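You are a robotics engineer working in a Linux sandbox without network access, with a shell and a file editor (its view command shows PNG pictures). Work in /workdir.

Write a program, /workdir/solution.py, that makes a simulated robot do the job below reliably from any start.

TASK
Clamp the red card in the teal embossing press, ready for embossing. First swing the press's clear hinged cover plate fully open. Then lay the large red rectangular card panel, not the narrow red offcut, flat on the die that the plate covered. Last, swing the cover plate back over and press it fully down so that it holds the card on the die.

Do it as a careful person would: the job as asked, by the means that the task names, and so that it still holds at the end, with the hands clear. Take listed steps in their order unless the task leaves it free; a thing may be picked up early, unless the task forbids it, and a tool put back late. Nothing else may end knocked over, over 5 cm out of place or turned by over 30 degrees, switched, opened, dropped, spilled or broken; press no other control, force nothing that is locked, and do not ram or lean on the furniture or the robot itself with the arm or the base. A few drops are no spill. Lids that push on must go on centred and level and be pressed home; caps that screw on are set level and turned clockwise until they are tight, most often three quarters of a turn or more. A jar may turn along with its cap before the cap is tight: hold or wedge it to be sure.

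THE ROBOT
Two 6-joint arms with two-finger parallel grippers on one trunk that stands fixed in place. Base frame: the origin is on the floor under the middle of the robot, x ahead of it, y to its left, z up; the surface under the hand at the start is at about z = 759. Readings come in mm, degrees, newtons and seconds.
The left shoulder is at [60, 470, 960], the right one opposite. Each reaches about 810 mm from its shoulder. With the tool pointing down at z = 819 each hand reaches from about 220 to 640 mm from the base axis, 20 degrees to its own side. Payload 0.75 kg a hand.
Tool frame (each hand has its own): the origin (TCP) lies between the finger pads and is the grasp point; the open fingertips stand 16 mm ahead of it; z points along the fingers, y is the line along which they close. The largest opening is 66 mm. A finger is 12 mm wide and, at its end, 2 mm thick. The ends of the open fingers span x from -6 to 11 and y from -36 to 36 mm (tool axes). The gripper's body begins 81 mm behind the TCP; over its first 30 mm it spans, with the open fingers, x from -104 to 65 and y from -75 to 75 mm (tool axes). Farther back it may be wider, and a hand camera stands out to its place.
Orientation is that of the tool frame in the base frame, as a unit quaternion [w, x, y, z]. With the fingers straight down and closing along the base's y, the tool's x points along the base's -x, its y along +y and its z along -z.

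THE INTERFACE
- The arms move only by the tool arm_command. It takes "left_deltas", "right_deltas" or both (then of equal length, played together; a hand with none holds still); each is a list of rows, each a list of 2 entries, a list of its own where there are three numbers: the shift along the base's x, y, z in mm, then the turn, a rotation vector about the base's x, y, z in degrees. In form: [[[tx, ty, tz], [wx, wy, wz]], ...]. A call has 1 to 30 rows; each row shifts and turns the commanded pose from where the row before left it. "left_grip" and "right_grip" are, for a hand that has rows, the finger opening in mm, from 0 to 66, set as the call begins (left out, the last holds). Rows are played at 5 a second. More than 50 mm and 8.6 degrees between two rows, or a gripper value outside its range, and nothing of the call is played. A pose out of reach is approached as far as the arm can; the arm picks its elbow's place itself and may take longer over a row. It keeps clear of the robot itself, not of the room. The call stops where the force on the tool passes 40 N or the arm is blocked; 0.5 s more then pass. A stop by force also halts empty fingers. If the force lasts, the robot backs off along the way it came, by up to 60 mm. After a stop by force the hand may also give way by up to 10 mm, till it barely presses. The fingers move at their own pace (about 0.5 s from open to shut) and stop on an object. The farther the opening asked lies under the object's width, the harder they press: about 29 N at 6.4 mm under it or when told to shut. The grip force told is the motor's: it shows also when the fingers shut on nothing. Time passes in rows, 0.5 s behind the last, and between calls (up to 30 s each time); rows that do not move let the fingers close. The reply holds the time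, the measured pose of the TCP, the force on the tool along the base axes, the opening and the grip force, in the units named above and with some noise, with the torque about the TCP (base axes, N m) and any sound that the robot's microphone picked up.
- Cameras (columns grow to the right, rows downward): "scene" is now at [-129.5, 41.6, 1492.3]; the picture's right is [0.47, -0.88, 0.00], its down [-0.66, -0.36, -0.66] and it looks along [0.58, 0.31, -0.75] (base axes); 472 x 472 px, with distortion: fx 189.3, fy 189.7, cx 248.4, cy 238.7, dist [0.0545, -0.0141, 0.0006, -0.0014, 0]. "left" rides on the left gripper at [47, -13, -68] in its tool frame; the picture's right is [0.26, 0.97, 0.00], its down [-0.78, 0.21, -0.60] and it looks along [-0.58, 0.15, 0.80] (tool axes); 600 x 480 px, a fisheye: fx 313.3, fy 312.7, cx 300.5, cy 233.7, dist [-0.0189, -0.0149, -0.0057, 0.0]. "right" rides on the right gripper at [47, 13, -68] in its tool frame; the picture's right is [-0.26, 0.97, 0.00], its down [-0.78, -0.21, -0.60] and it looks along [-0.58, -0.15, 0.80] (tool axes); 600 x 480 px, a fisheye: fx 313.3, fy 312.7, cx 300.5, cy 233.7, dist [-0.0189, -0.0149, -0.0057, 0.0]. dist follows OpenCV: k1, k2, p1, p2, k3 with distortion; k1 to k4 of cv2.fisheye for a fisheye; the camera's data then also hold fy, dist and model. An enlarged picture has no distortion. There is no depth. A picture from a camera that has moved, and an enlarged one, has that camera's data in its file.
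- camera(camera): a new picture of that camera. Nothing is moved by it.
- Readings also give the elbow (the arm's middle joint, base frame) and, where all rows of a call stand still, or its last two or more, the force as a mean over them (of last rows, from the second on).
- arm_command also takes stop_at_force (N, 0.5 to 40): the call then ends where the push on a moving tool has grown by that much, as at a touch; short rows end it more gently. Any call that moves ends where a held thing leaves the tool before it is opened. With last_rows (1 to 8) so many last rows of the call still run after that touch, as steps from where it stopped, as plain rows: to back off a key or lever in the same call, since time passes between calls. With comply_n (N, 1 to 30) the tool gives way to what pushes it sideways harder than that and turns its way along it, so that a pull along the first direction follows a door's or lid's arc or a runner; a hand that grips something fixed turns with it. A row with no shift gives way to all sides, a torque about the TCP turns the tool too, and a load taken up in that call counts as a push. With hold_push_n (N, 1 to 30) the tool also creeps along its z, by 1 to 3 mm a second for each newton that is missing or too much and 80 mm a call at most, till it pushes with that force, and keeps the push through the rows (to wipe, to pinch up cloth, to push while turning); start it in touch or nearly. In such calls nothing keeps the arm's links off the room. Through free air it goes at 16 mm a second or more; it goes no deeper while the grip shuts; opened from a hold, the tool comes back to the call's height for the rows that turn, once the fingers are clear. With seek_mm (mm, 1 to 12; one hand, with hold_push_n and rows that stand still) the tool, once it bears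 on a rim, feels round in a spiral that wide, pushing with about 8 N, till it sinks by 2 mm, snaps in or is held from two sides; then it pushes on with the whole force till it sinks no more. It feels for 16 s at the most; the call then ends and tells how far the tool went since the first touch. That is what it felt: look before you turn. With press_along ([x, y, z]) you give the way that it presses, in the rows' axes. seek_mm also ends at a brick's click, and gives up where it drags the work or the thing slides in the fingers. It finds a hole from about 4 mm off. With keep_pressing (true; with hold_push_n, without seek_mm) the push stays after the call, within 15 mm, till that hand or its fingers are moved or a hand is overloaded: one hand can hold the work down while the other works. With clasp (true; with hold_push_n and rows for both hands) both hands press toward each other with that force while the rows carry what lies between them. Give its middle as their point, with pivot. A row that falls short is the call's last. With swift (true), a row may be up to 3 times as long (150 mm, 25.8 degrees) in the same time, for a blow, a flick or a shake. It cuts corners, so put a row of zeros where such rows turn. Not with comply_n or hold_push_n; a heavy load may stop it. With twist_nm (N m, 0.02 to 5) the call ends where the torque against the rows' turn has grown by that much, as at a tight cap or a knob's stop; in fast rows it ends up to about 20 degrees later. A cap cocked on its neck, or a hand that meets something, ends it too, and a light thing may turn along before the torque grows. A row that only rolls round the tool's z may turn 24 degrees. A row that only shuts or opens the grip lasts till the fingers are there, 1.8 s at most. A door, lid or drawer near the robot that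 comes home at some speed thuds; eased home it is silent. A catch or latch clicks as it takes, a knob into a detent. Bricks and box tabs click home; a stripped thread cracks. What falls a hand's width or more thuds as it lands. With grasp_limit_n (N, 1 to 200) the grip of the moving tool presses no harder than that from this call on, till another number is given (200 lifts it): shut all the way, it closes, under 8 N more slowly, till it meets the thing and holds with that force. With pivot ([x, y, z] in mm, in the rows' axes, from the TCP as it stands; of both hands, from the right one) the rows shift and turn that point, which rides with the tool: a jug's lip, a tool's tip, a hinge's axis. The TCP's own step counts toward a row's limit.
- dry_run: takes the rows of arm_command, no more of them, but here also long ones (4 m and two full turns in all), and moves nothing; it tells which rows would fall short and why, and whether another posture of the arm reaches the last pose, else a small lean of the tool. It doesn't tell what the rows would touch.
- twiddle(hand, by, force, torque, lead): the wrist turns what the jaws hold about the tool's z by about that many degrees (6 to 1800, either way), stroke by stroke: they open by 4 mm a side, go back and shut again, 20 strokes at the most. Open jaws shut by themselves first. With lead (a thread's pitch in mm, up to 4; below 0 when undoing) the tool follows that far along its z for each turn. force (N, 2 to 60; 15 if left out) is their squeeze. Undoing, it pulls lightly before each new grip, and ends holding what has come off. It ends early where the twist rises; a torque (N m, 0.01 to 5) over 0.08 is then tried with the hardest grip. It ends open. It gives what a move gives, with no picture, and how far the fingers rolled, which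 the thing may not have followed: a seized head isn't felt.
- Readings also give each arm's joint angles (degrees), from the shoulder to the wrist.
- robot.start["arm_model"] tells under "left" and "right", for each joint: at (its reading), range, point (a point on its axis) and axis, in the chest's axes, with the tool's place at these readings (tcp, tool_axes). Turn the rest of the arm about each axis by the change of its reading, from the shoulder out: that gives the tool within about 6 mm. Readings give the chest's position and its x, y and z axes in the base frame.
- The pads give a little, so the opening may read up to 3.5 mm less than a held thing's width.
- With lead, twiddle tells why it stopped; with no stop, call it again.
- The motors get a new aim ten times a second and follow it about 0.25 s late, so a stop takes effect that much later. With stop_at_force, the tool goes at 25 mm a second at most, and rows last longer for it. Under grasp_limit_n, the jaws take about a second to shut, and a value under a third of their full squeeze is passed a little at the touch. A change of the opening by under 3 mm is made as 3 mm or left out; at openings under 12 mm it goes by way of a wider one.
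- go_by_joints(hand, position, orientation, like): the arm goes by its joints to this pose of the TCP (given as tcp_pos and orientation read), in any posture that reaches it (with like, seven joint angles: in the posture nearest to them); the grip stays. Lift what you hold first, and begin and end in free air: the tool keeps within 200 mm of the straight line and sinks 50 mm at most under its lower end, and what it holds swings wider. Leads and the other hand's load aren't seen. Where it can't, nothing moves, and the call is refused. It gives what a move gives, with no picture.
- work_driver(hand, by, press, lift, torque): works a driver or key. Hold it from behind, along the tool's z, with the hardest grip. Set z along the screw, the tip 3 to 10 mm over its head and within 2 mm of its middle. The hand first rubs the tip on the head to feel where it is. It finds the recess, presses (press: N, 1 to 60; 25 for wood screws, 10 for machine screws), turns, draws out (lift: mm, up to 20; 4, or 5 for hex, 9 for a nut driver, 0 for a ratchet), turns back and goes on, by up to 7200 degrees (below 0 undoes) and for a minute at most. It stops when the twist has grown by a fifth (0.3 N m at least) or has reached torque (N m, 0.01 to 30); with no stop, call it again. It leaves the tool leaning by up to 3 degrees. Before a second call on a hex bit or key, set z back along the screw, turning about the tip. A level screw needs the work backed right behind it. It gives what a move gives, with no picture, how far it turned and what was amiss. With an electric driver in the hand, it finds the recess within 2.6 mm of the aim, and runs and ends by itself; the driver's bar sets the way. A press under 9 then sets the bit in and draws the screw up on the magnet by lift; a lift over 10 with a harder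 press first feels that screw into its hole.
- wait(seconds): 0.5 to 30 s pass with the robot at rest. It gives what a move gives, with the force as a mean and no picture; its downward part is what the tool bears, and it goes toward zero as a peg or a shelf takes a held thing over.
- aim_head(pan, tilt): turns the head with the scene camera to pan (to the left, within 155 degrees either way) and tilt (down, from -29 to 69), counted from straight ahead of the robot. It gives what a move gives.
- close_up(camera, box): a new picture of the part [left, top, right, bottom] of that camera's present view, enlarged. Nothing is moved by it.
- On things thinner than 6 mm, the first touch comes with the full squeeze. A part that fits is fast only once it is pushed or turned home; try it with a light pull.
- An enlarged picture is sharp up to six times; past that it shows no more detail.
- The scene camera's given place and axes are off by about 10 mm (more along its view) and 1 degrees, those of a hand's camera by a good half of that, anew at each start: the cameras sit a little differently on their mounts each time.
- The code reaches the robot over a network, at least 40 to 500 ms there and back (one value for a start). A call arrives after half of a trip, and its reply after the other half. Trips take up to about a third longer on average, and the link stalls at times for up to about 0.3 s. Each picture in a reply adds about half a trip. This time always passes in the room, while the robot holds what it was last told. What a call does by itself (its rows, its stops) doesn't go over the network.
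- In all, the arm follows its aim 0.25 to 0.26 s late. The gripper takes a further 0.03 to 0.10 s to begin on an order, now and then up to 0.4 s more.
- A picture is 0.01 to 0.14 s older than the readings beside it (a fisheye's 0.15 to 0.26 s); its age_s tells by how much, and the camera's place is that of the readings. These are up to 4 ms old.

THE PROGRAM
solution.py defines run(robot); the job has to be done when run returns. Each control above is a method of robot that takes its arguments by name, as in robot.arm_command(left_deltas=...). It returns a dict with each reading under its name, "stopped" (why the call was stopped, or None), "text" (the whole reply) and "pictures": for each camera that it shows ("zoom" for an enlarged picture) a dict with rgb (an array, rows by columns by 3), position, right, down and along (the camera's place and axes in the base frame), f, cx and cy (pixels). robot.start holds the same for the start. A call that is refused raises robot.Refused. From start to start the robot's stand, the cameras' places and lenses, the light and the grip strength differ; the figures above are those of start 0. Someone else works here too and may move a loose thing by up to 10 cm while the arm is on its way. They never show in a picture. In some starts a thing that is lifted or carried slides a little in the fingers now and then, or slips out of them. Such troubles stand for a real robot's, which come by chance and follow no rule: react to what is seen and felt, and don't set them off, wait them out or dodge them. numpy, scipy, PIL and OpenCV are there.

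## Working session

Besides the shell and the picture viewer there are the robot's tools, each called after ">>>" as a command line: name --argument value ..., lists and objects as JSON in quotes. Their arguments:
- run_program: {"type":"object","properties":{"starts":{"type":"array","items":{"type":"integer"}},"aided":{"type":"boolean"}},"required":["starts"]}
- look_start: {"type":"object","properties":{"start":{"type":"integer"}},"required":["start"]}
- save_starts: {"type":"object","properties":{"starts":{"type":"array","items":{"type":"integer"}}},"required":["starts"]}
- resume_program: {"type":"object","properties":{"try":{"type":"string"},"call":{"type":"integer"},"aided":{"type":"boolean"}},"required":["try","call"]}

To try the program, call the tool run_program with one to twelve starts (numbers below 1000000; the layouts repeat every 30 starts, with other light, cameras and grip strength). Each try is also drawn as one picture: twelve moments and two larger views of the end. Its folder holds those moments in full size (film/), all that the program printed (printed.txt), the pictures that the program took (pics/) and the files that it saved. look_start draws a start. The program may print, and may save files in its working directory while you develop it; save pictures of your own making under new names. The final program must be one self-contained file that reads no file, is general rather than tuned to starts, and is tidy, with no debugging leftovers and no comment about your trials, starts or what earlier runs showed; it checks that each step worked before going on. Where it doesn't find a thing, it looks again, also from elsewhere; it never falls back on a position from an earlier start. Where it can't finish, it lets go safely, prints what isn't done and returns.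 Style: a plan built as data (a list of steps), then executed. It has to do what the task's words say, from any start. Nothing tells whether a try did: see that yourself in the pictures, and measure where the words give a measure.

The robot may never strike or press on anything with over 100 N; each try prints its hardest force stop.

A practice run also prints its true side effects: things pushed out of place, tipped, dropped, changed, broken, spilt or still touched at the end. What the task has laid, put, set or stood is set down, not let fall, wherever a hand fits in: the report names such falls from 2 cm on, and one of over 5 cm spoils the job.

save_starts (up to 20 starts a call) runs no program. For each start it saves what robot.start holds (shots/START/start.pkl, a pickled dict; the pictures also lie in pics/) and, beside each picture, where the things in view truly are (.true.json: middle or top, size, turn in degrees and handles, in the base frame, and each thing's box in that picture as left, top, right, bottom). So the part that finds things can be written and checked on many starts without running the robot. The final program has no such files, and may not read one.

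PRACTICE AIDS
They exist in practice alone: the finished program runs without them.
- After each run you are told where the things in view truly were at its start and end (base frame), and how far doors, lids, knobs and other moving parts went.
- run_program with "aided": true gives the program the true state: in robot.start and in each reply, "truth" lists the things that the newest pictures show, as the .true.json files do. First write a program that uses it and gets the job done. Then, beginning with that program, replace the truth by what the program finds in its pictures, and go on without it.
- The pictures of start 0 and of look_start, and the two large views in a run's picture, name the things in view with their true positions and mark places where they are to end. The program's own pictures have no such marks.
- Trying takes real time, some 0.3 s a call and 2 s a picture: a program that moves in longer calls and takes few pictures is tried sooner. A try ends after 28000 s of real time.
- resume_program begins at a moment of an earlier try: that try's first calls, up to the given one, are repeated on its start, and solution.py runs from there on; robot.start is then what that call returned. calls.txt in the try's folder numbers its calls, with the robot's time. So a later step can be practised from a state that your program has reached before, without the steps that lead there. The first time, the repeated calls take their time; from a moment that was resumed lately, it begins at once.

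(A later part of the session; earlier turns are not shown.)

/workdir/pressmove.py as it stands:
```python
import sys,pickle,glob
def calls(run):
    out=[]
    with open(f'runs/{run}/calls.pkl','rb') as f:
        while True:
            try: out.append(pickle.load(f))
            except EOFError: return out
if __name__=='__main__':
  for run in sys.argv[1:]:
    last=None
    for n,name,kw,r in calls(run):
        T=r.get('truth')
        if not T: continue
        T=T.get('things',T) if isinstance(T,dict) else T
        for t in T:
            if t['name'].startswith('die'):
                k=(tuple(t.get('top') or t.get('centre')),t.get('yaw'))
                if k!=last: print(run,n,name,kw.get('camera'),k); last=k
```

```bash
cd /workdir && ls && ls src && cat build.sh && wc -l src/* && python3 summ.py 030 2>&1 | head -80
```

```text
ba.py
base.py
build.sh
cardmove.py
dev.py
e0.py
e1.py
e10.py
e11.py
e2.py
e3.py
e4.py
e5.py
e6.py
e7.py
e8.py
e9.py
ex.sh
fing.py
held.py
k2.py
k3.py
k4.py
k5.py
kin.py
lag.py
lg.sh
lib.py
mont.py
pics
pm.py
pressmove.py
refit.py
rel.py
runs
shots
solution.py
src
start0
summ.py
swing.py
t1.py
t2.py
t3.py
t4.py
t5.py
tab.py
v1.py
viz.py
x1.py
x2.py
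x_model.py
xx.py
a_geometry.py
b_vision.py
c_models.py
d_robot.py
e_find.py
f_job.py
z_dev.py
cat src/[a-y]_*.py src/z_dev.py $1 > solution.py
   65 src/a_geometry.py
  232 src/b_vision.py
   95 src/c_models.py
  204 src/d_robot.py
  102 src/e_find.py
  368 src/f_job.py
   59 src/z_dev.py
 1125 total
030_start30 GOTLNCP ([-4.7,-1.8],2.3) > -1.5 -0.5 -0.1 0.0 2.1 > ([0.5,-0.3],1.5) F O25T15L15N14C24 (0.79, 'fit04', 'press') (0.74, 'fit11', 'press') (0.73, 'fit21', 'press') (0.73, 'fit30', 'press') ['#156 thud']
030_start31 GOTLNCP ([2.8,-4.1],0.9) > 0.1 -0.0 4.6 > ([-0.6,0.7],0.1) F O22T19L19N23C17 (0.75, 'fit04', 'press') (0.73, 'fit12', 'press') (0.73, 'fit21', 'press') (0.71, 'fit30', 'press') ['#150 thud']
030_start32 GOTLNCP ([5.9,-3.9],-0.9) > -1.2 -2.7 3.3 > ([1.0,-0.8],-0.8) F O20T16L17N21C19 (0.76, 'fit04', 'press') (0.84, 'fit09', 'press') (0.75, 'fit12', 'press') (0.74, 'fit22', 'press') ['#154 thud']
030_start33 GOTLNCP ([-1.1,-3.0],1.6) > 0.1 0.1 2.3 > ([0.2,-0.8],0.8) F O21T16L16N16C21 (0.77, 'fit04', 'press') (0.77, 'fit11', 'press') (0.75, 'fit21', 'press') (0.75, 'fit30', 'press') 
030_start34 GOTLNCP ([3.1,-5.2],-0.2) > -0.3 -0.2 4.8 > ([-0.0,0.8],-0.1) F O18T16L19N22C18 (0.79, 'fit04', 'press') (0.75, 'fit12', 'press') (0.76, 'fit22', 'press') (0.73, 'fit31', 'press') 
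030_start35 GOTLNCP ([-0.2,-3.2],1.6) > 0.0 0.0 4.2 > ([0.5,0.1],0.3) F O23T16L15N19C19 (0.79, 'fit04', 'press') (0.8, 'fit12', 'press') (0.76, 'fit22', 'press') (0.76, 'fit31', 'press') 
030_start36 GOTLNCP ([-1.9,-1.6],2.8) > 0.0 -0.0 1.3 3.2 > ([-0.3,1.6],1.2) F O21T15L16N17C20 (0.78, 'fit04', 'press') (0.79, 'fit11', 'press') (0.79, 'fit21', 'press') (0.77, 'fit30', 'press') 
030_start37 GOTLNCP ([2.4,-3.7],1.1) > -0.5 -0.5 -0.4 3.3 > ([-1.1,-0.4],0.2) F O17T17L19N22C17 (0.75, 'fit04', 'press') (0.73, 'fit11', 'press') (0.73, 'fit21', 'press') (0.71, 'fit30', 'press') 
030_start38 GOTLNCP ([-2.4,-0.9],3.5) > -0.4 -0.6 -0.1 4.4 > ([0.1,-0.8],-0.1) F O22T16L17N19C21 (0.76, 'fit04', 'press') (0.75, 'fit11', 'press') (0.73, 'fit20', 'press') (0.74, 'fit29', 'press') 
030_start39 GOTLNCP ([5.0,-3.8],0.2) > 0.0 0.0 4.1 > ([-0.7,0.3],0.2) F O27T16L16N18C24 (0.82, 'fit04', 'press') (0.64, 'fit11', 'press') (0.76, 'fit12', 'press') (0.77, 'fit22', 'press') ['#97  ["left hand out of reach, approached as far as the arm can: row 3 (row 3: the arm can\'t ']
030_start40 GOTLNCP ([3.7,-3.4],1.4) > 0.1 -0.0 4.3 > ([0.4,0.8],0.2) F O18T17L18N22C14 (0.75, 'fit04', 'press') (0.75, 'fit12', 'press') (0.76, 'fit22', 'press') (0.71, 'fit31', 'press') ['#160 thud']
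030_start41 GOTLNCP ([3.9,-4.6],0.3) > 0.1 0.0 3.9 > ([0.9,-0.0],-0.1) F O20T17L18N19C18 (0.76, 'fit04', 'press') (0.76, 'fit05', 'press') (0.74, 'fit11', 'press') (0.75, 'fit21', 'press') ['#148 thud']
```

```bash
cd /workdir && cat src/a_geometry.py src/b_vision.py src/c_models.py
```

```text
import itertools
from collections import Counter
from contextlib import suppress
from dataclasses import dataclass
from functools import partial
from typing import Callable

import cv2
import numpy as np
from scipy.spatial.transform import Rotation


# ---------------------------------------------------------------- geometry (mm, degrees)

def vec(*values):
    return np.array(values, float)


def unit(v):
    v = np.asarray(v, float)
    return v / np.maximum(np.linalg.norm(v, axis=-1, keepdims=True), 1e-9)


def turn(rotvec):
    return Rotation.from_rotvec(np.radians(rotvec)).as_matrix()


def rotvec_of(matrix):
    return np.degrees(Rotation.from_matrix(matrix).as_rotvec())


@dataclass
class Pose:
    p: np.ndarray
    R: np.ndarray

    def __matmul__(self, other):
        return Pose(self.p + self.R @ other.p, self.R @ other.R)

    def __call__(self, points):
        return np.asarray(points, float) @ self.R.T + self.p

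    def inverse(self):
        return Pose(-self.R.T @ self.p, self.R.T)

    def shifted(self, shift):
        return Pose(self.p + shift, self.R)

    def turned(self, rotvec, pivot):
        rotation = turn(rotvec)
        return Pose(pivot + rotation @ (self.p - pivot), rotation @ self.R)

    @property
    def yaw(self):
        return np.degrees(np.arctan2(self.R[1, 0], self.R[0, 0]))


def level_pose(position, yaw=0.0):
    return Pose(np.array(position, float), turn([0, 0, yaw]))


def hand_axes(yaw, pitch, roll):
    """Fingers pointing along yaw and pitch (down); with roll 0 they close sideways."""
    level = np.array([[0, 0, 1], [0, 1, 0], [-1, 0, 0]], float)
    return turn([0, 0, yaw]) @ turn([0, pitch, 0]) @ level @ turn([0, 0, roll])


# ---------------------------------------------------------------- pictures and outline fitting

DARK, LIGHT, RED, TEAL = range(4)


class View:
    """A picture with its camera; its colours are balanced so that the desk is white."""

    def __init__(self, picture):
        u, _, vt = np.linalg.svd(np.column_stack([picture[k] for k in ("right", "down", "along")]))
        self.camera = Pose(np.array(picture["position"], float), u @ vt)
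        self.focal = vec(picture["f"], picture.get("fy", picture["f"]))
        self.centre = vec(picture["cx"], picture["cy"])
        self.fisheye = picture.get("model") == "fisheye"
        self.dist = np.zeros(5)
        self.dist[:len(picture.get("dist", []))] = picture.get("dist", [])
        self.size = vec(*picture["rgb"].shape[1::-1])
        self.hidden = np.zeros(picture["rgb"].shape[:2], bool)
        rgb = picture["rgb"].astype(np.float32)
        lowest = rgb.min(axis=2)
        white = np.median(rgb[lowest >= np.percentile(lowest, 85)], axis=0)
        self.rgb = cv2.GaussianBlur(rgb / np.maximum(white, 1), (0, 0), 0.7)
        light, red = self.rgb.mean(axis=2), self.rgb[..., 0] - self.rgb[..., 1]
        self.layers = [-light, light, 1.5 * red, -2.5 * red]

    def red(self):
        return self.rgb[..., 0] > 1.5 * self.rgb[..., 1:].max(axis=2) + 0.03

    def teal(self):
        red, green, blue = self.rgb.transpose(2, 0, 1)
        return (np.minimum(green, blue) > 1.25 * red + 0.02) & (blue < 1.45 * green)

    def hide(self, mask, margin):
        self.hidden |= cv2.dilate(mask.astype(np.uint8), np.ones((2 * margin + 1,) * 2, np.uint8)) > 0
        return self

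    def project(self, points):
        x, y, z = self.camera.inverse()(np.atleast_2d(points)).T
        k = self.dist
        if self.fisheye:
            radius = np.maximum(np.hypot(x, y), 1e-9)
            a = np.minimum(np.arctan2(radius, z), 1.3)
            scale = a * (1 + k[0] * a ** 2 + k[1] * a ** 4 + k[2] * a ** 6 + k[3] * a ** 8) / radius
            x, y = x * scale, y * scale
        else:
            x, y = x / np.maximum(z, 1), y / np.maximum(z, 1)
            r2 = np.minimum(x * x + y * y, 3)
            scale = 1 + k[0] * r2 + k[1] * r2 ** 2 + k[4] * r2 ** 3
            x, y = (x * scale + 2 * k[2] * x * y + k[3] * (r2 + 2 * x * x),
                    y * scale + k[2] * (r2 + 2 * y * y) + 2 * k[3] * x * y)
        return np.column_stack([x, y]) * self.focal + self.centre

    def on_level(self, pixels, height):
        """The points at the given height that these pixels show."""
        pixels = np.asarray(pixels, float).reshape(-1, 1, 2)
        matrix = np.array([[self.focal[0], 0, self.centre[0]], [0, self.focal[1], self.centre[1]], [0, 0, 1]])
        if self.fisheye:
            flat = cv2.fisheye.undistortPoints(pixels, matrix, self.dist[:4])
        else:
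            flat = cv2.undistortPoints(pixels, matrix, self.dist)
        rays = np.column_stack([flat.reshape(-1, 2), np.ones(len(pixels))]) @ self.camera.R.T
        return self.camera.p + rays * ((height - self.camera.p[2]) / rays[:, 2:])

    def shows(self, points):
        pixels = self.project(points)
        inside = np.all((pixels > 5) & (pixels < self.size - 6), axis=1)
        if self.fisheye:
            inside &= np.linalg.norm(pixels - self.centre, axis=1) < 290
        columns, rows = np.clip(pixels, 0, self.size - 1).astype(int).T
        return inside & ~self.hidden[rows, columns]

    def values(self, layer, pixels):
        grid = pixels.reshape(len(pixels), -1, 2).astype(np.float32)
        found = cv2.remap(self.layers[layer], grid, None, cv2.INTER_LINEAR, borderMode=cv2.BORDER_REPLICATE)
        return found.reshape(pixels.shape[:-1])


@dataclass
class Outline:
    """Points on a thing's edges: the edge's direction, its inner side and what that side looks like."""
    points: np.ndarray
    along: np.ndarray
    inward: np.ndarray
    layer: np.ndarray

    def __getitem__(self, keep):
        return Outline(self.points[keep], self.along[keep], self.inward[keep], self.layer[keep])

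    def __add__(self, other):
        return Outline(*(np.concatenate([a, b]) for a, b in zip(vars(self).values(), vars(other).values())))

    def __len__(self):
        return len(self.points)


def joined(outlines):
    return sum(outlines[1:], outlines[0])


def edge(start, end, inward, layer, step=3.0):
    start, end = np.array(start, float), np.array(end, float)
    count = max(2, int(np.linalg.norm(end - start) / step))
    points = start + np.outer((np.arange(count) + 0.5) / count, end - start)
    return Outline(points, np.tile(unit(end - start), (count, 1)), np.tile(unit(inward), (count, 1)),
                   np.full(count, layer))


def rectangle(half_x, half_y, height, layer, step=3.0):
    corners = [vec(sx * half_x, sy * half_y, height) for sx, sy in ((-1, -1), (1, -1), (1, 1), (-1, 1))]
    return joined([edge(a, b, np.cross([0, 0, 1], b - a), layer, step)
                   for a, b in zip(corners, corners[1:] + corners[:1])])


def box_silhouette(box, eye, layer, step=3.0, radius=0.0):
    """The edges that bound a box, rounded by radius, as seen from eye."""
    low, high = np.array(box[0], float) + radius, np.array(box[1], float) - radius
    edges = []
    for axis, side_a, side_b in itertools.product(range(3), (-1, 1), (-1, 1)):
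        a, b = (axis + 1) % 3, (axis + 2) % 3
        start = low.copy()
        start[a], start[b] = (high if side_a > 0 else low)[a], (high if side_b > 0 else low)[b]
        if (side_a * (eye[a] - start[a]) > 0) == (side_b * (eye[b] - start[b]) > 0):
            continue
        end = start.copy()
        end[axis] = high[axis]
        inward = unit(np.cross(end - start, eye - start))
        inward *= np.sign(inward @ ((low + high) / 2 - start))
        edges.append(edge(start - radius * inward, end - radius * inward, inward, layer, step))
    return joined(edges)


def behind_box(points, eye, box):
    """Which points the box hides from eye."""
    rays = points - eye
    rays[np.abs(rays) < 1e-6] = 1e-6
    first, second = (np.array(box[0]) - eye) / rays, (np.array(box[1]) - eye) / rays
    enter, leave = np.minimum(first, second).max(axis=1), np.maximum(first, second).min(axis=1)
    return (enter < leave) & (enter < 1) & (leave > 0)


def in_picture(view, outline, pose):
    """The outline's pixels, and there the picture's directions along it and into the thing."""
    pixels = view.project(pose(outline.points))
    along = unit(view.project(pose(outline.points + outline.along)) - pixels)
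    across = along[:, ::-1] * [1, -1]
    inward = view.project(pose(outline.points + outline.inward)) - pixels
    return pixels, along, across * np.where(np.sum(across * inward, axis=1) < 0, -1, 1)[:, None]


def find_edges(view, outline, pose, reach):
    """For each outline point the nearest clear edge across it: its pixel, normal and contrast."""
    pixels, along, across = in_picture(view, outline, pose)
    steps = np.arange(-reach - 1.5, reach + 1.6, 0.5)
    grid = (pixels[:, None, None] + across[:, None, None] * steps[None, :, None, None]
            + along[:, None, None] * vec(-2, -1, 0, 1, 2)[None, None, :, None])
    profile = np.zeros(grid.shape[:2])
    for layer in np.unique(outline.layer):
        rows = outline.layer == layer
        profile[rows] = view.values(layer, grid[rows]).mean(axis=2)
    rise, steps = profile[:, 4:] - profile[:, :-4], steps[2:-2]
    middle = rise[:, 1:-1]
    peaks = np.where((middle >= rise[:, :-2]) & (middle >= rise[:, 2:]), middle, 0)
    best = np.argmax(peaks * np.exp(-0.5 * (steps[1:-1] / reach) ** 2), axis=1)
    rows = np.arange(len(best))
    before, top, after = (rise[rows, best + i] for i in range(3))
    offset = steps[best + 1] + np.clip(0.25 * (before - after) / np.minimum(before - 2 * top + after, -1e-6), -.5, .5)
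    return pixels + across * offset[:, None], across, peaks[rows, best]


def coarse_matches(view, outline, poses, reach):
    """The outline's pixels in each pose, shifted to where they match best; the best match comes first."""
    pixels, _, across = in_picture(view, outline, poses[0])
    shifts = np.array(list(itertools.product(np.arange(-reach, reach + 1, 3), repeat=2)), int)
    width, height = view.size.astype(int)
    slopes = np.zeros((len(view.layers), height, width, 2), np.float32)
    for layer in np.unique(outline.layer):
        slopes[layer] = np.dstack(np.gradient(cv2.GaussianBlur(view.layers[layer], (0, 0), 2.0))[::-1])
    matches = []
    for pose in poses:
        shape = view.project(pose(outline.points))
        shape += pixels.mean(axis=0) - shape.mean(axis=0)
        at = np.clip(np.rint(shape).astype(int) + shifts[:, None], 0, [width - 1, height - 1])
        rise = np.einsum("spi,pi->sp", slopes[outline.layer, at[..., 1], at[..., 0]], across)
        scores = np.tanh(rise / 0.02).mean(axis=1) - 0.02 * np.sum(shifts ** 2, axis=1) / reach ** 2
        matches.append((scores.max(), shape + shifts[scores.argmax()]))
    return [shape for _, shape in sorted(matches, key=lambda match: -match[0])]


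def fit(view, outline_from, guess, pivot, spread, search=0):
    """Fits a thing's outline to a picture; returns its pose and the share of the outline that matches.

    outline_from gives the outline as seen from a place in the thing's frame. spread holds how far
    the guess may be off: shifts along, and turns about, the base's axes through pivot. search is
    how many pixels from the guess the thing is looked for.
    """
    def posed(x):
        return guess.turned(x[3:] * spread[3:], pivot).shifted(x[:3] * spread[:3])

    def visible(x):
        outline = outline_from(posed(x).inverse()(view.camera.p))
        return outline[view.shows(posed(x)(outline.points))]

    def solve(x, outline, pixels, normals, weights, slack):
        def misfit(y):
            return np.sum((view.project(posed(y)(outline.points)) - pixels) * normals, axis=1)
        for _ in range(4):
            miss = misfit(x)
            slope = np.column_stack([(misfit(x + 1e-3 * e) - miss) / 1e-3 for e in np.eye(6)])
            w = weights / (1 + (miss / slack) ** 2) ** 2
            x = x - np.linalg.solve(slope.T @ (slope * w[:, None]) + np.eye(6), slope.T @ (w * miss) + x)
        return x, misfit(x)

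    def refined(x):
        for reach in (8, 6, 5, 4, 3, 3):
            outline = visible(x)
            if len(outline) < 20:
                return guess, 0.0
            pixels, normals, contrast = find_edges(view, outline, posed(x), reach)
            x, miss = solve(x, outline, pixels, normals, np.clip(contrast / 0.1, 0, 1) ** 2, reach / 2)
        return posed(x), float(np.mean((np.abs(miss) < 1.5) & (contrast > 0.015)))

    spread, beginnings = np.array(spread, float), [np.zeros(6)]
    sparse = visible(beginnings[0])
    if search and len(sparse) >= 20:
        sparse = sparse[::1 + len(sparse) // 150]
        poses = [guess] + [posed(x) for x in np.random.default_rng(0).normal(size=(60, 6))]
        normals = in_picture(view, sparse, guess)[2]
        beginnings += [solve(beginnings[0], sparse, pixels, normals, np.full(len(sparse), 0.1), 1e3)[0]
                       for pixels in coarse_matches(view, sparse, poses, search)[:6]]
    return max(map(refined, beginnings), key=lambda found: found[1])


# ---------------------------------------------------------------- shapes of the things

DESK_Z = 759.0
DIE_HEIGHT = 40.0                       # above the desk

# The press, from the middle of the die's top: x toward the rollers, y away from the hinge.
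DIE_HALF = vec(72, 56)
BASE = ((-103, -91, -35), (353, 91, -13.7))
BED = ((-95.6, -66, -10.7), (95.6, 66, -3))
HOUSING = ((78, -98, -40), (175, 98, 73))
RACK = ((-137, 65, -15), (120, 75, -4))
TAB = ((-106.2, 20.3, 0.8), (-86.7, 60.2, 4.6))
PLATE = ((-88, -64, 0), (88, 64, 3))
HINGE = vec(0, -64, 3)
OPEN_ANGLE = 108.0

CARD_HALF = vec(66.5, 51)
CARD = ((*-CARD_HALF, 0), (*CARD_HALF, 0))
TIP_X, TIP_Z = 3.2, 16.0                # middle of a fingertip in the tool frame


def cover_at(angle):
    """The cover's pose in the press's frame."""
    return level_pose([0, 0, 0]).turned([angle, 0, 0], HINGE)


def grown(box, margin):
    return vec(*box[0]) - margin, vec(*box[1]) + margin


def moved(outline, pose):
    return Outline(pose(outline.points), outline.along @ pose.R.T, outline.inward @ pose.R.T, outline.layer)


def tab_outline(eye, angle):
    cover = cover_at(angle)
    return moved(box_silhouette(TAB, cover.inverse()(eye), DARK, 1.5, radius=0.5), cover)


def card_outline(eye, shown=np.inf):
    outline = rectangle(*CARD_HALF, 0, RED, 3)
    return outline[outline.points[:, 0] < shown]


def press_outline(eye, angle, card=None):
    """The press's plain edges with the cover at about this angle, and those of a card that lies on it.

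    The tab's edges count only where the cover is at rest, the card's only where the cover is up.
    """
    def uncovered(outline, pose, box):
        return outline[~behind_box(pose.inverse()(outline.points), pose.inverse()(eye), box)]

    base = box_silhouette(BASE, eye, TEAL, 4, radius=6)
    base = base[(base.points[:, 0] < 70) & ~behind_box(base.points, eye, grown(BED, 3))]
    ends = box_silhouette(BED, eye, RED, 3, radius=1) + rectangle(80, 63, -0.5, DARK, 4)
    outline = base + ends[np.abs(ends.along[:, 1]) > 0.5] + rectangle(*DIE_HALF, 0, LIGHT, 4)
    if card:
        outline = uncovered(outline, card, grown(CARD, 2))
    if card and angle:
        outline += moved(card_outline(eye), card.shifted([0, 0, 0.5]))
    at_rest = angle in (0, OPEN_ANGLE)
    for part in (TAB, PLATE) if angle else (TAB,):
        outline = uncovered(outline, cover_at(angle), grown(part, 1.5 if at_rest else 5))
    if at_rest:
        outline += tab_outline(eye, angle)
    return outline[~behind_box(outline.points, eye, HOUSING) & ~behind_box(outline.points, eye, RACK)]


def finger_lines(opening, side):
    """A fingertip's corners, and the directions in which the finger's edges run back from them."""
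    y = side * opening / 2
    return ((vec(-1.7, y, TIP_Z), vec(-0.36, side * 0.1, -1)),
            (vec(8.1, y + side * 2.1, TIP_Z), vec(0.2, side * 0.42, -1)))


def finger_outline(eye, opening):
    edges = []
    for side in (-1, 1):
        (inner, back), (outer, flank) = finger_lines(opening, side)
        edges += [edge(inner + [1.2, 0, 0], inner + [8.6, 0, 0], [0, 0, -1], DARK, 0.8),
                  edge(inner + 2 * back, inner + 50 * back, [1, side, 0], DARK, 2),
                  edge(outer + 2 * flank, outer + 28 * flank, [-1, 0, -1], DARK, 1.5)]
    return joined(edges)


def finger_mask(view, tool, opening):
    """The part of a hand's picture that its fingers fill."""
    mask = np.zeros(view.rgb.shape[:2], np.uint8)
    for side in (-1, 1):
        points = [corner + length * direction * [1, spread, 1] for corner, direction in finger_lines(opening, side)
                  for length in range(0, 76, 5) for spread in (1, 1.8)]
        cv2.fillConvexPoly(mask, cv2.convexHull(np.rint(view.project(tool(points))).astype(np.int32)), 1)
    return mask
```

```bash
cd /workdir && cat src/d_robot.py src/e_find.py
```

```text
# ---------------------------------------------------------------- the robot

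# How far a pose may be off in a fit: mm along, and degrees about, the base's axes.
FAR_OFF, OFF, NEARLY = (20, 20, 14, 3, 3, 3), (6, 6, 6, 2, 2, 2), (3, 3, 3, 1, 1, 1)
LEVEL = (10, 10, 0.1, 0.1, 0.1, 6)


class Trouble(Exception):
    """A step did not go as it should."""


class Slipped(Trouble):
    """A move ended because the fingers lost touch with a thing between them."""


class Hand:
    """One arm. Poses are true ones: the motors' readings, corrected by what the hand's camera last saw."""

    STILL = [[0, 0, 0], [0, 0, 0]]

    def __init__(self, robot, side):
        self.robot, self.side = robot, side
        self.model = robot.start["arm_model"][side]
        self.chest = Pose(vec(*robot.start["chest position"]), np.array(robot.start["chest axes"], float).T)
        self.mount = level_pose([0, 0, 0])          # the tool as the camera sees it, from the tool as read
        self.shift_error, self.turn_error = np.zeros(3), np.eye(3)
        self.way = np.zeros(7)                      # in which direction each joint last went
        self.take(robot.start)

    def take(self, reply):
        w, x, y, z = reply[f"{self.side}_orientation"]
        self.read = Pose(vec(*reply[f"{self.side}_tcp_pos"]), Rotation.from_quat([x, y, z, w]).as_matrix())
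        self.joints = vec(*reply[f"{self.side}_joint angles"])
        self.force = vec(*reply[f"{self.side}_wrist_force"])
        self.opening = reply[f"{self.side}_opening"]
        return reply

    def check(self, reply):
        if why := reply["stopped"]:
            raise (Slipped if "left the tool" in why else Trouble)(f"the {self.side} hand was {why}")

    @property
    def pose(self):
        return Pose(self.read.p + self.shift_error, self.turn_error @ self.read.R)

    def as_read(self, pose):
        return Pose(pose.p - self.shift_error, self.turn_error.T @ pose.R)

    def correct(self, true_pose):
        self.shift_error, self.turn_error = true_pose.p - self.read.p, true_pose.R @ self.read.R.T

    def arm_at(self, joints):
        """The tool's pose, as it would be read, and each joint's place and axis at these joint angles."""
        link, lines = self.chest, []
        for at, point, axis, angle in zip(self.model["at"], self.model["point"], self.model["axis"], joints):
            lines.append((link(point), link.R @ axis))
            link = link @ level_pose([0, 0, 0]).turned(vec(*axis) * (angle - at), vec(*point))
        return link @ Pose(vec(*self.model["tcp"]), np.transpose(self.model["tool_axes"])), lines

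    def jacobian(self, joints):
        """How the tool shifts and turns for one degree of each joint."""
        tool, lines = self.arm_at(joints)
        return np.array([[*np.radians(np.cross(axis, tool.p - point)), *axis] for point, axis in lines]).T

    def slack(self):
        """How many degrees each joint's aim travels before the joint turns back; the shoulder's grows with reach."""
        reach = np.linalg.norm((self.read.p - self.chest(self.model["point"][1]))[:2])
        return vec(0.3, 0.0037 * reach, 0, 0.8, 0.3, 0.5, 0.35)

    def rows_through(self, poses, step, degrees):
        """Rows through the poses, with a row that takes up the slack wherever joints turn back."""
        rows, last, joints = [], self.read, self.joints
        for pose in map(self.as_read, poses):
            leg = np.concatenate([pose.p - last.p, rotvec_of(pose.R @ last.R.T)])
            count = int(np.ceil(max(np.linalg.norm(leg[:3]) / step, np.linalg.norm(leg[3:]) / degrees, 1e-6)))
            for _ in range(count):
                jacobian = self.jacobian(joints)
                travel = np.linalg.lstsq(jacobian, leg, rcond=1e-4)[0]
                way = np.where(np.abs(travel) > 0.15, np.sign(travel), self.way)
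                if np.any(way != self.way):
                    rows.append(jacobian @ (self.slack() * (way - self.way) / 2))
                rows.append(leg / count)
                joints, self.way = joints + travel / count, way
            last = pose
        return [row.reshape(2, 3).tolist() for row in rows]

    def play(self, rows, grip=None, **options):
        if grip is not None:
            options[f"{self.side}_grip"] = float(grip)
        for first in range(0, len(rows), 30):
            self.check(self.take(self.robot.arm_command(**{f"{self.side}_deltas": rows[first:first + 30]}, **options)))

    def move(self, *poses, step=30.0, degrees=7.0, rest=1, **options):
        self.play(self.rows_through(poses, step, degrees) + [self.STILL] * rest, **options)

    def go_by_joints(self, read, joints):
        before, (x, y, z, w) = self.joints, Rotation.from_matrix(read.R).as_quat().tolist()
        reply = self.take(self.robot.go_by_joints(hand=self.side, position=read.p.tolist(),
                                                  orientation=[w, x, y, z], like=vec(*joints).tolist()))
        self.way = np.clip(self.joints - before, -1, 1)
        self.check(reply)

    def swing(self, pose, joints):
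        """Goes to the pose in the posture nearest to these joint angles; by halves if the arc is too wide."""
        try:
            self.go_by_joints(self.as_read(pose), joints)
        except self.robot.Refused:
            halfway = (self.joints + joints) / 2
            self.go_by_joints(self.arm_at(halfway)[0], halfway)
            self.go_by_joints(self.as_read(pose), joints)

    def grip(self, opening):
        self.move(rest=3, grip=opening)

    def press_down(self, newtons, rest):
        self.move(rest=rest, hold_push_n=newtons, press_along=[0, 0, -1])

    def off(self, goal):
        return np.linalg.norm(self.pose.p - goal.p), np.linalg.norm(rotvec_of(self.pose.R @ goal.R.T))

    def settle(self, goal, within=1.5, tries=6, **options):
        """Goes to the goal and takes up what the soft joints leave over."""
        for _ in range(tries):
            if max(self.off(goal)) < within:
                return
            self.move(goal, **options)
        if max(self.off(goal)) > within + 5:
            raise Trouble(f"the {self.side} hand does not get to its place")

    def picture(self):
        """A picture from the hand, with the camera where it is believed to be truly."""
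        self.move()
        view = View(self.robot.camera(camera=self.side)["pictures"][self.side])
        view.camera = self.pose @ self.mount.inverse() @ self.read.inverse() @ view.camera
        return view

    def look(self):
        view = self.picture()
        return view.hide(finger_mask(view, self.pose, self.opening), 6)

    def calibrate_camera(self):
        """Finds from the fingers in the picture how the camera sits on its mount."""
        view = self.picture()
        seen, match = fit(view, partial(finger_outline, opening=self.opening), self.pose, view.camera.p,
                          (9, 9, 9, 0.6, 0.6, 0.6), search=70)
        if match > 0.92:
            self.mount = self.mount @ self.pose.inverse() @ seen
        return match > 0.92

    def locate(self, view, outline_from, thing, spread, search):
        """Corrects the hand's pose by a thing whose pose is known; tells whether the thing was seen."""
        seen, match = fit(view, outline_from, thing, self.pose.p, spread, search)
        if match > 0.7:
            self.correct(thing @ seen.inverse() @ self.pose)
        return match > 0.7

    def find_bearings(self, vantage, locate, opening):
        """Looks from the vantage, or from round it, until a look bears out where the hand is believed to be."""
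        for shift in ((0, 0, 0), (30, 0, 20), (0, 35, 20), (0, -35, 20), (-25, 0, 40)):
            for _ in range(3):
                self.settle(vantage.shifted(shift), within=15, grip=opening)
                believed = self.pose
                if not locate(FAR_OFF, 85):
                    break
                if self.off(believed)[0] < 12:
                    return
        raise Trouble(f"the {self.side} hand does not see its work")


class Head:
    """The scene camera. Its pose is corrected by the press, which stands level on the desk."""

    def __init__(self, robot):
        self.robot = robot
        self.correction = level_pose([0, 0, 0])
        self.aimed = self.whole = None

    def aim(self, pan, tilt):
        if (pan, tilt) != self.aimed:
            self.robot.aim_head(pan=pan, tilt=tilt)
            self.aimed = pan, tilt

    def corrected(self, picture):
        view = View(picture)
        view.camera = self.correction @ view.camera
        return view

    def look(self):
        self.whole = self.corrected(self.robot.camera(camera="scene")["pictures"]["scene"])
        return self.whole

    def correct(self, correction):
        self.correction = correction @ self.correction
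        self.whole.camera = correction @ self.whole.camera

    def zoom(self, points):
        """An enlarged picture that shows all these points."""
        pixels = self.whole.project(points)
        half = np.clip(np.ptp(pixels, axis=0).max() / 2 + 4, self.whole.size[0] / 12, self.whole.size.min() / 2)
        middle = np.clip((pixels.min(axis=0) + pixels.max(axis=0)) / 2, half, self.whole.size - half)
        box = [int(v) for v in (*(middle - half), *(middle + half))]
        return self.corrected(self.robot.close_up(camera="scene", box=box)["pictures"]["zoom"])


# ---------------------------------------------------------------- finding the press and the card

def corners_of(box):
    return np.array(list(itertools.product(*zip(*box))), float)


def blobs(mask, least):
    """The pixels of each patch of the mask, the largest first."""
    count, labels, stats, _ = cv2.connectedComponentsWithStats(mask.astype(np.uint8))
    order = sorted(range(1, count), key=lambda i: -stats[i, cv2.CC_STAT_AREA])
    return [np.argwhere(labels == i)[:, ::-1] for i in order if stats[i, cv2.CC_STAT_AREA] >= least]


def bounding_rectangle(points):
    """The long and the short side of the least rectangle round the points, and the long side's yaw."""
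    _, sides, yaw = cv2.minAreaRect(points[:, :2].astype(np.float32))
    return max(sides), min(sides), (yaw + 90 * (sides[0] < sides[1]) + 90) % 180 - 90


def rough_press(view):
    """The press's pose from the near end of the picture's largest teal patch, or None."""
    teal = cv2.morphologyEx(view.teal().astype(np.uint8), cv2.MORPH_OPEN, np.ones((2, 2)))
    patches = blobs(cv2.morphologyEx(teal, cv2.MORPH_CLOSE, np.ones((11, 11))), 300)
    if not patches:
        return None
    points = view.on_level(patches[0], DESK_Z + 20)
    pose = level_pose([0, 0, DESK_Z + DIE_HEIGHT], bounding_rectangle(points)[2])
    ahead, aside, _ = pose.inverse()(points).T
    middle = np.mean(np.percentile(aside[ahead < ahead.min() + 80], [1, 99]))
    return Pose(pose([ahead.min() - BASE[0][0], middle, 0]), pose.R)


def cover_angle(view, press):
    """The cover's angle, near one of the two places where it rests, from its dark tab; or None."""
    def score(angle):
        outline = tab_outline(press.inverse()(view.camera.p), angle)
        pixels, _, across = in_picture(view, outline, press)
        contrast = view.values(DARK, pixels + 1.5 * across) - view.values(DARK, pixels - 1.5 * across)
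        return np.mean(np.tanh(contrast / 0.1))

    angle = max([*np.arange(-2, 20, 0.5), *np.arange(OPEN_ANGLE - 10, OPEN_ANGLE + 4, 0.5)], key=score)
    return float(angle) if score(angle) > 0.4 else None


def find_press(head, last):
    """The press's pose and its cover's angle, or None; the head's camera is corrected by the press."""
    rough = rough_press(head.look())
    for guess in filter(None, (last, rough)):
        view = head.zoom(guess(corners_of(((-125, -115, -40), (100, 105, 10)))).tolist()
                         + guess(cover_at(OPEN_ANGLE)(corners_of(grown(TAB, 10)))).tolist())
        view.hide(view.red(), 2)
        seen, match = max((fit(view, partial(press_outline, angle=angle), guess, guess.p, (20, 20, 15, 1, 1, 5), 60)
                           for angle in (0, OPEN_ANGLE)), key=lambda found: found[1])
        angle = cover_angle(view, seen)
        if match > 0.65 and angle is not None:
            press = level_pose(view.on_level(view.project(seen.p), DESK_Z + DIE_HEIGHT)[0], seen.yaw)
            head.correct(press @ seen.inverse())
            return press, angle
    return None


def on_press(card):
    """Whether a card, given in the press's frame, lies on its bed."""
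    return np.all(np.abs(card.p) < (BED[1][0] + 15, BED[1][1] + 15, 15))


def card_corners(card, margin=0):
    return card(corners_of(grown(CARD, vec(margin, margin, 0))))


def card_edges(press, card):
    """The outline of a card at about this pose, without what runs in under the rollers."""
    local = press.inverse() @ card
    return partial(card_outline, shown=BED[1][0] - local.p[0]) if on_press(local) else card_outline


def rough_cards(view, press):
    """Poses of the red patches that have the card's shape and size, or that lie on the press."""
    for pixels in blobs(view.red(), 150):
        length, width, yaw = bounding_rectangle(view.on_level(pixels, DESK_Z))
        eye = view.camera.p[2]
        height = eye - (eye - DESK_Z) * np.sqrt(4 * CARD_HALF.prod() / (length * width))
        if 1.1 < length / width < 1.55 and -50 < height - DESK_Z < 220:
            middle = view.on_level(pixels, height).mean(axis=0)
            if 200 < middle[0] < 580 and abs(middle[1]) < 620:
                yield level_pose(middle, yaw)
        ahead, aside, _ = press.inverse()(view.on_level(pixels, press.p[2])).T
        by_near_end = level_pose([ahead.min() + CARD_HALF[0], aside.mean(), 0])
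        if on_press(by_near_end):
            yield press @ by_near_end


def find_card(head, press):
    """The pose of the card where it lies level, or None."""
    for guess in rough_cards(head.look(), press):
        view = head.zoom(card_corners(guess, 30))
        card, match = fit(view, card_edges(press, guess), guess, guess.p, (40, 40, 40, 0.3, 0.3, 5), search=20)
        if match > 0.85:
            return level_pose(card.p, card.yaw)
    return None
```

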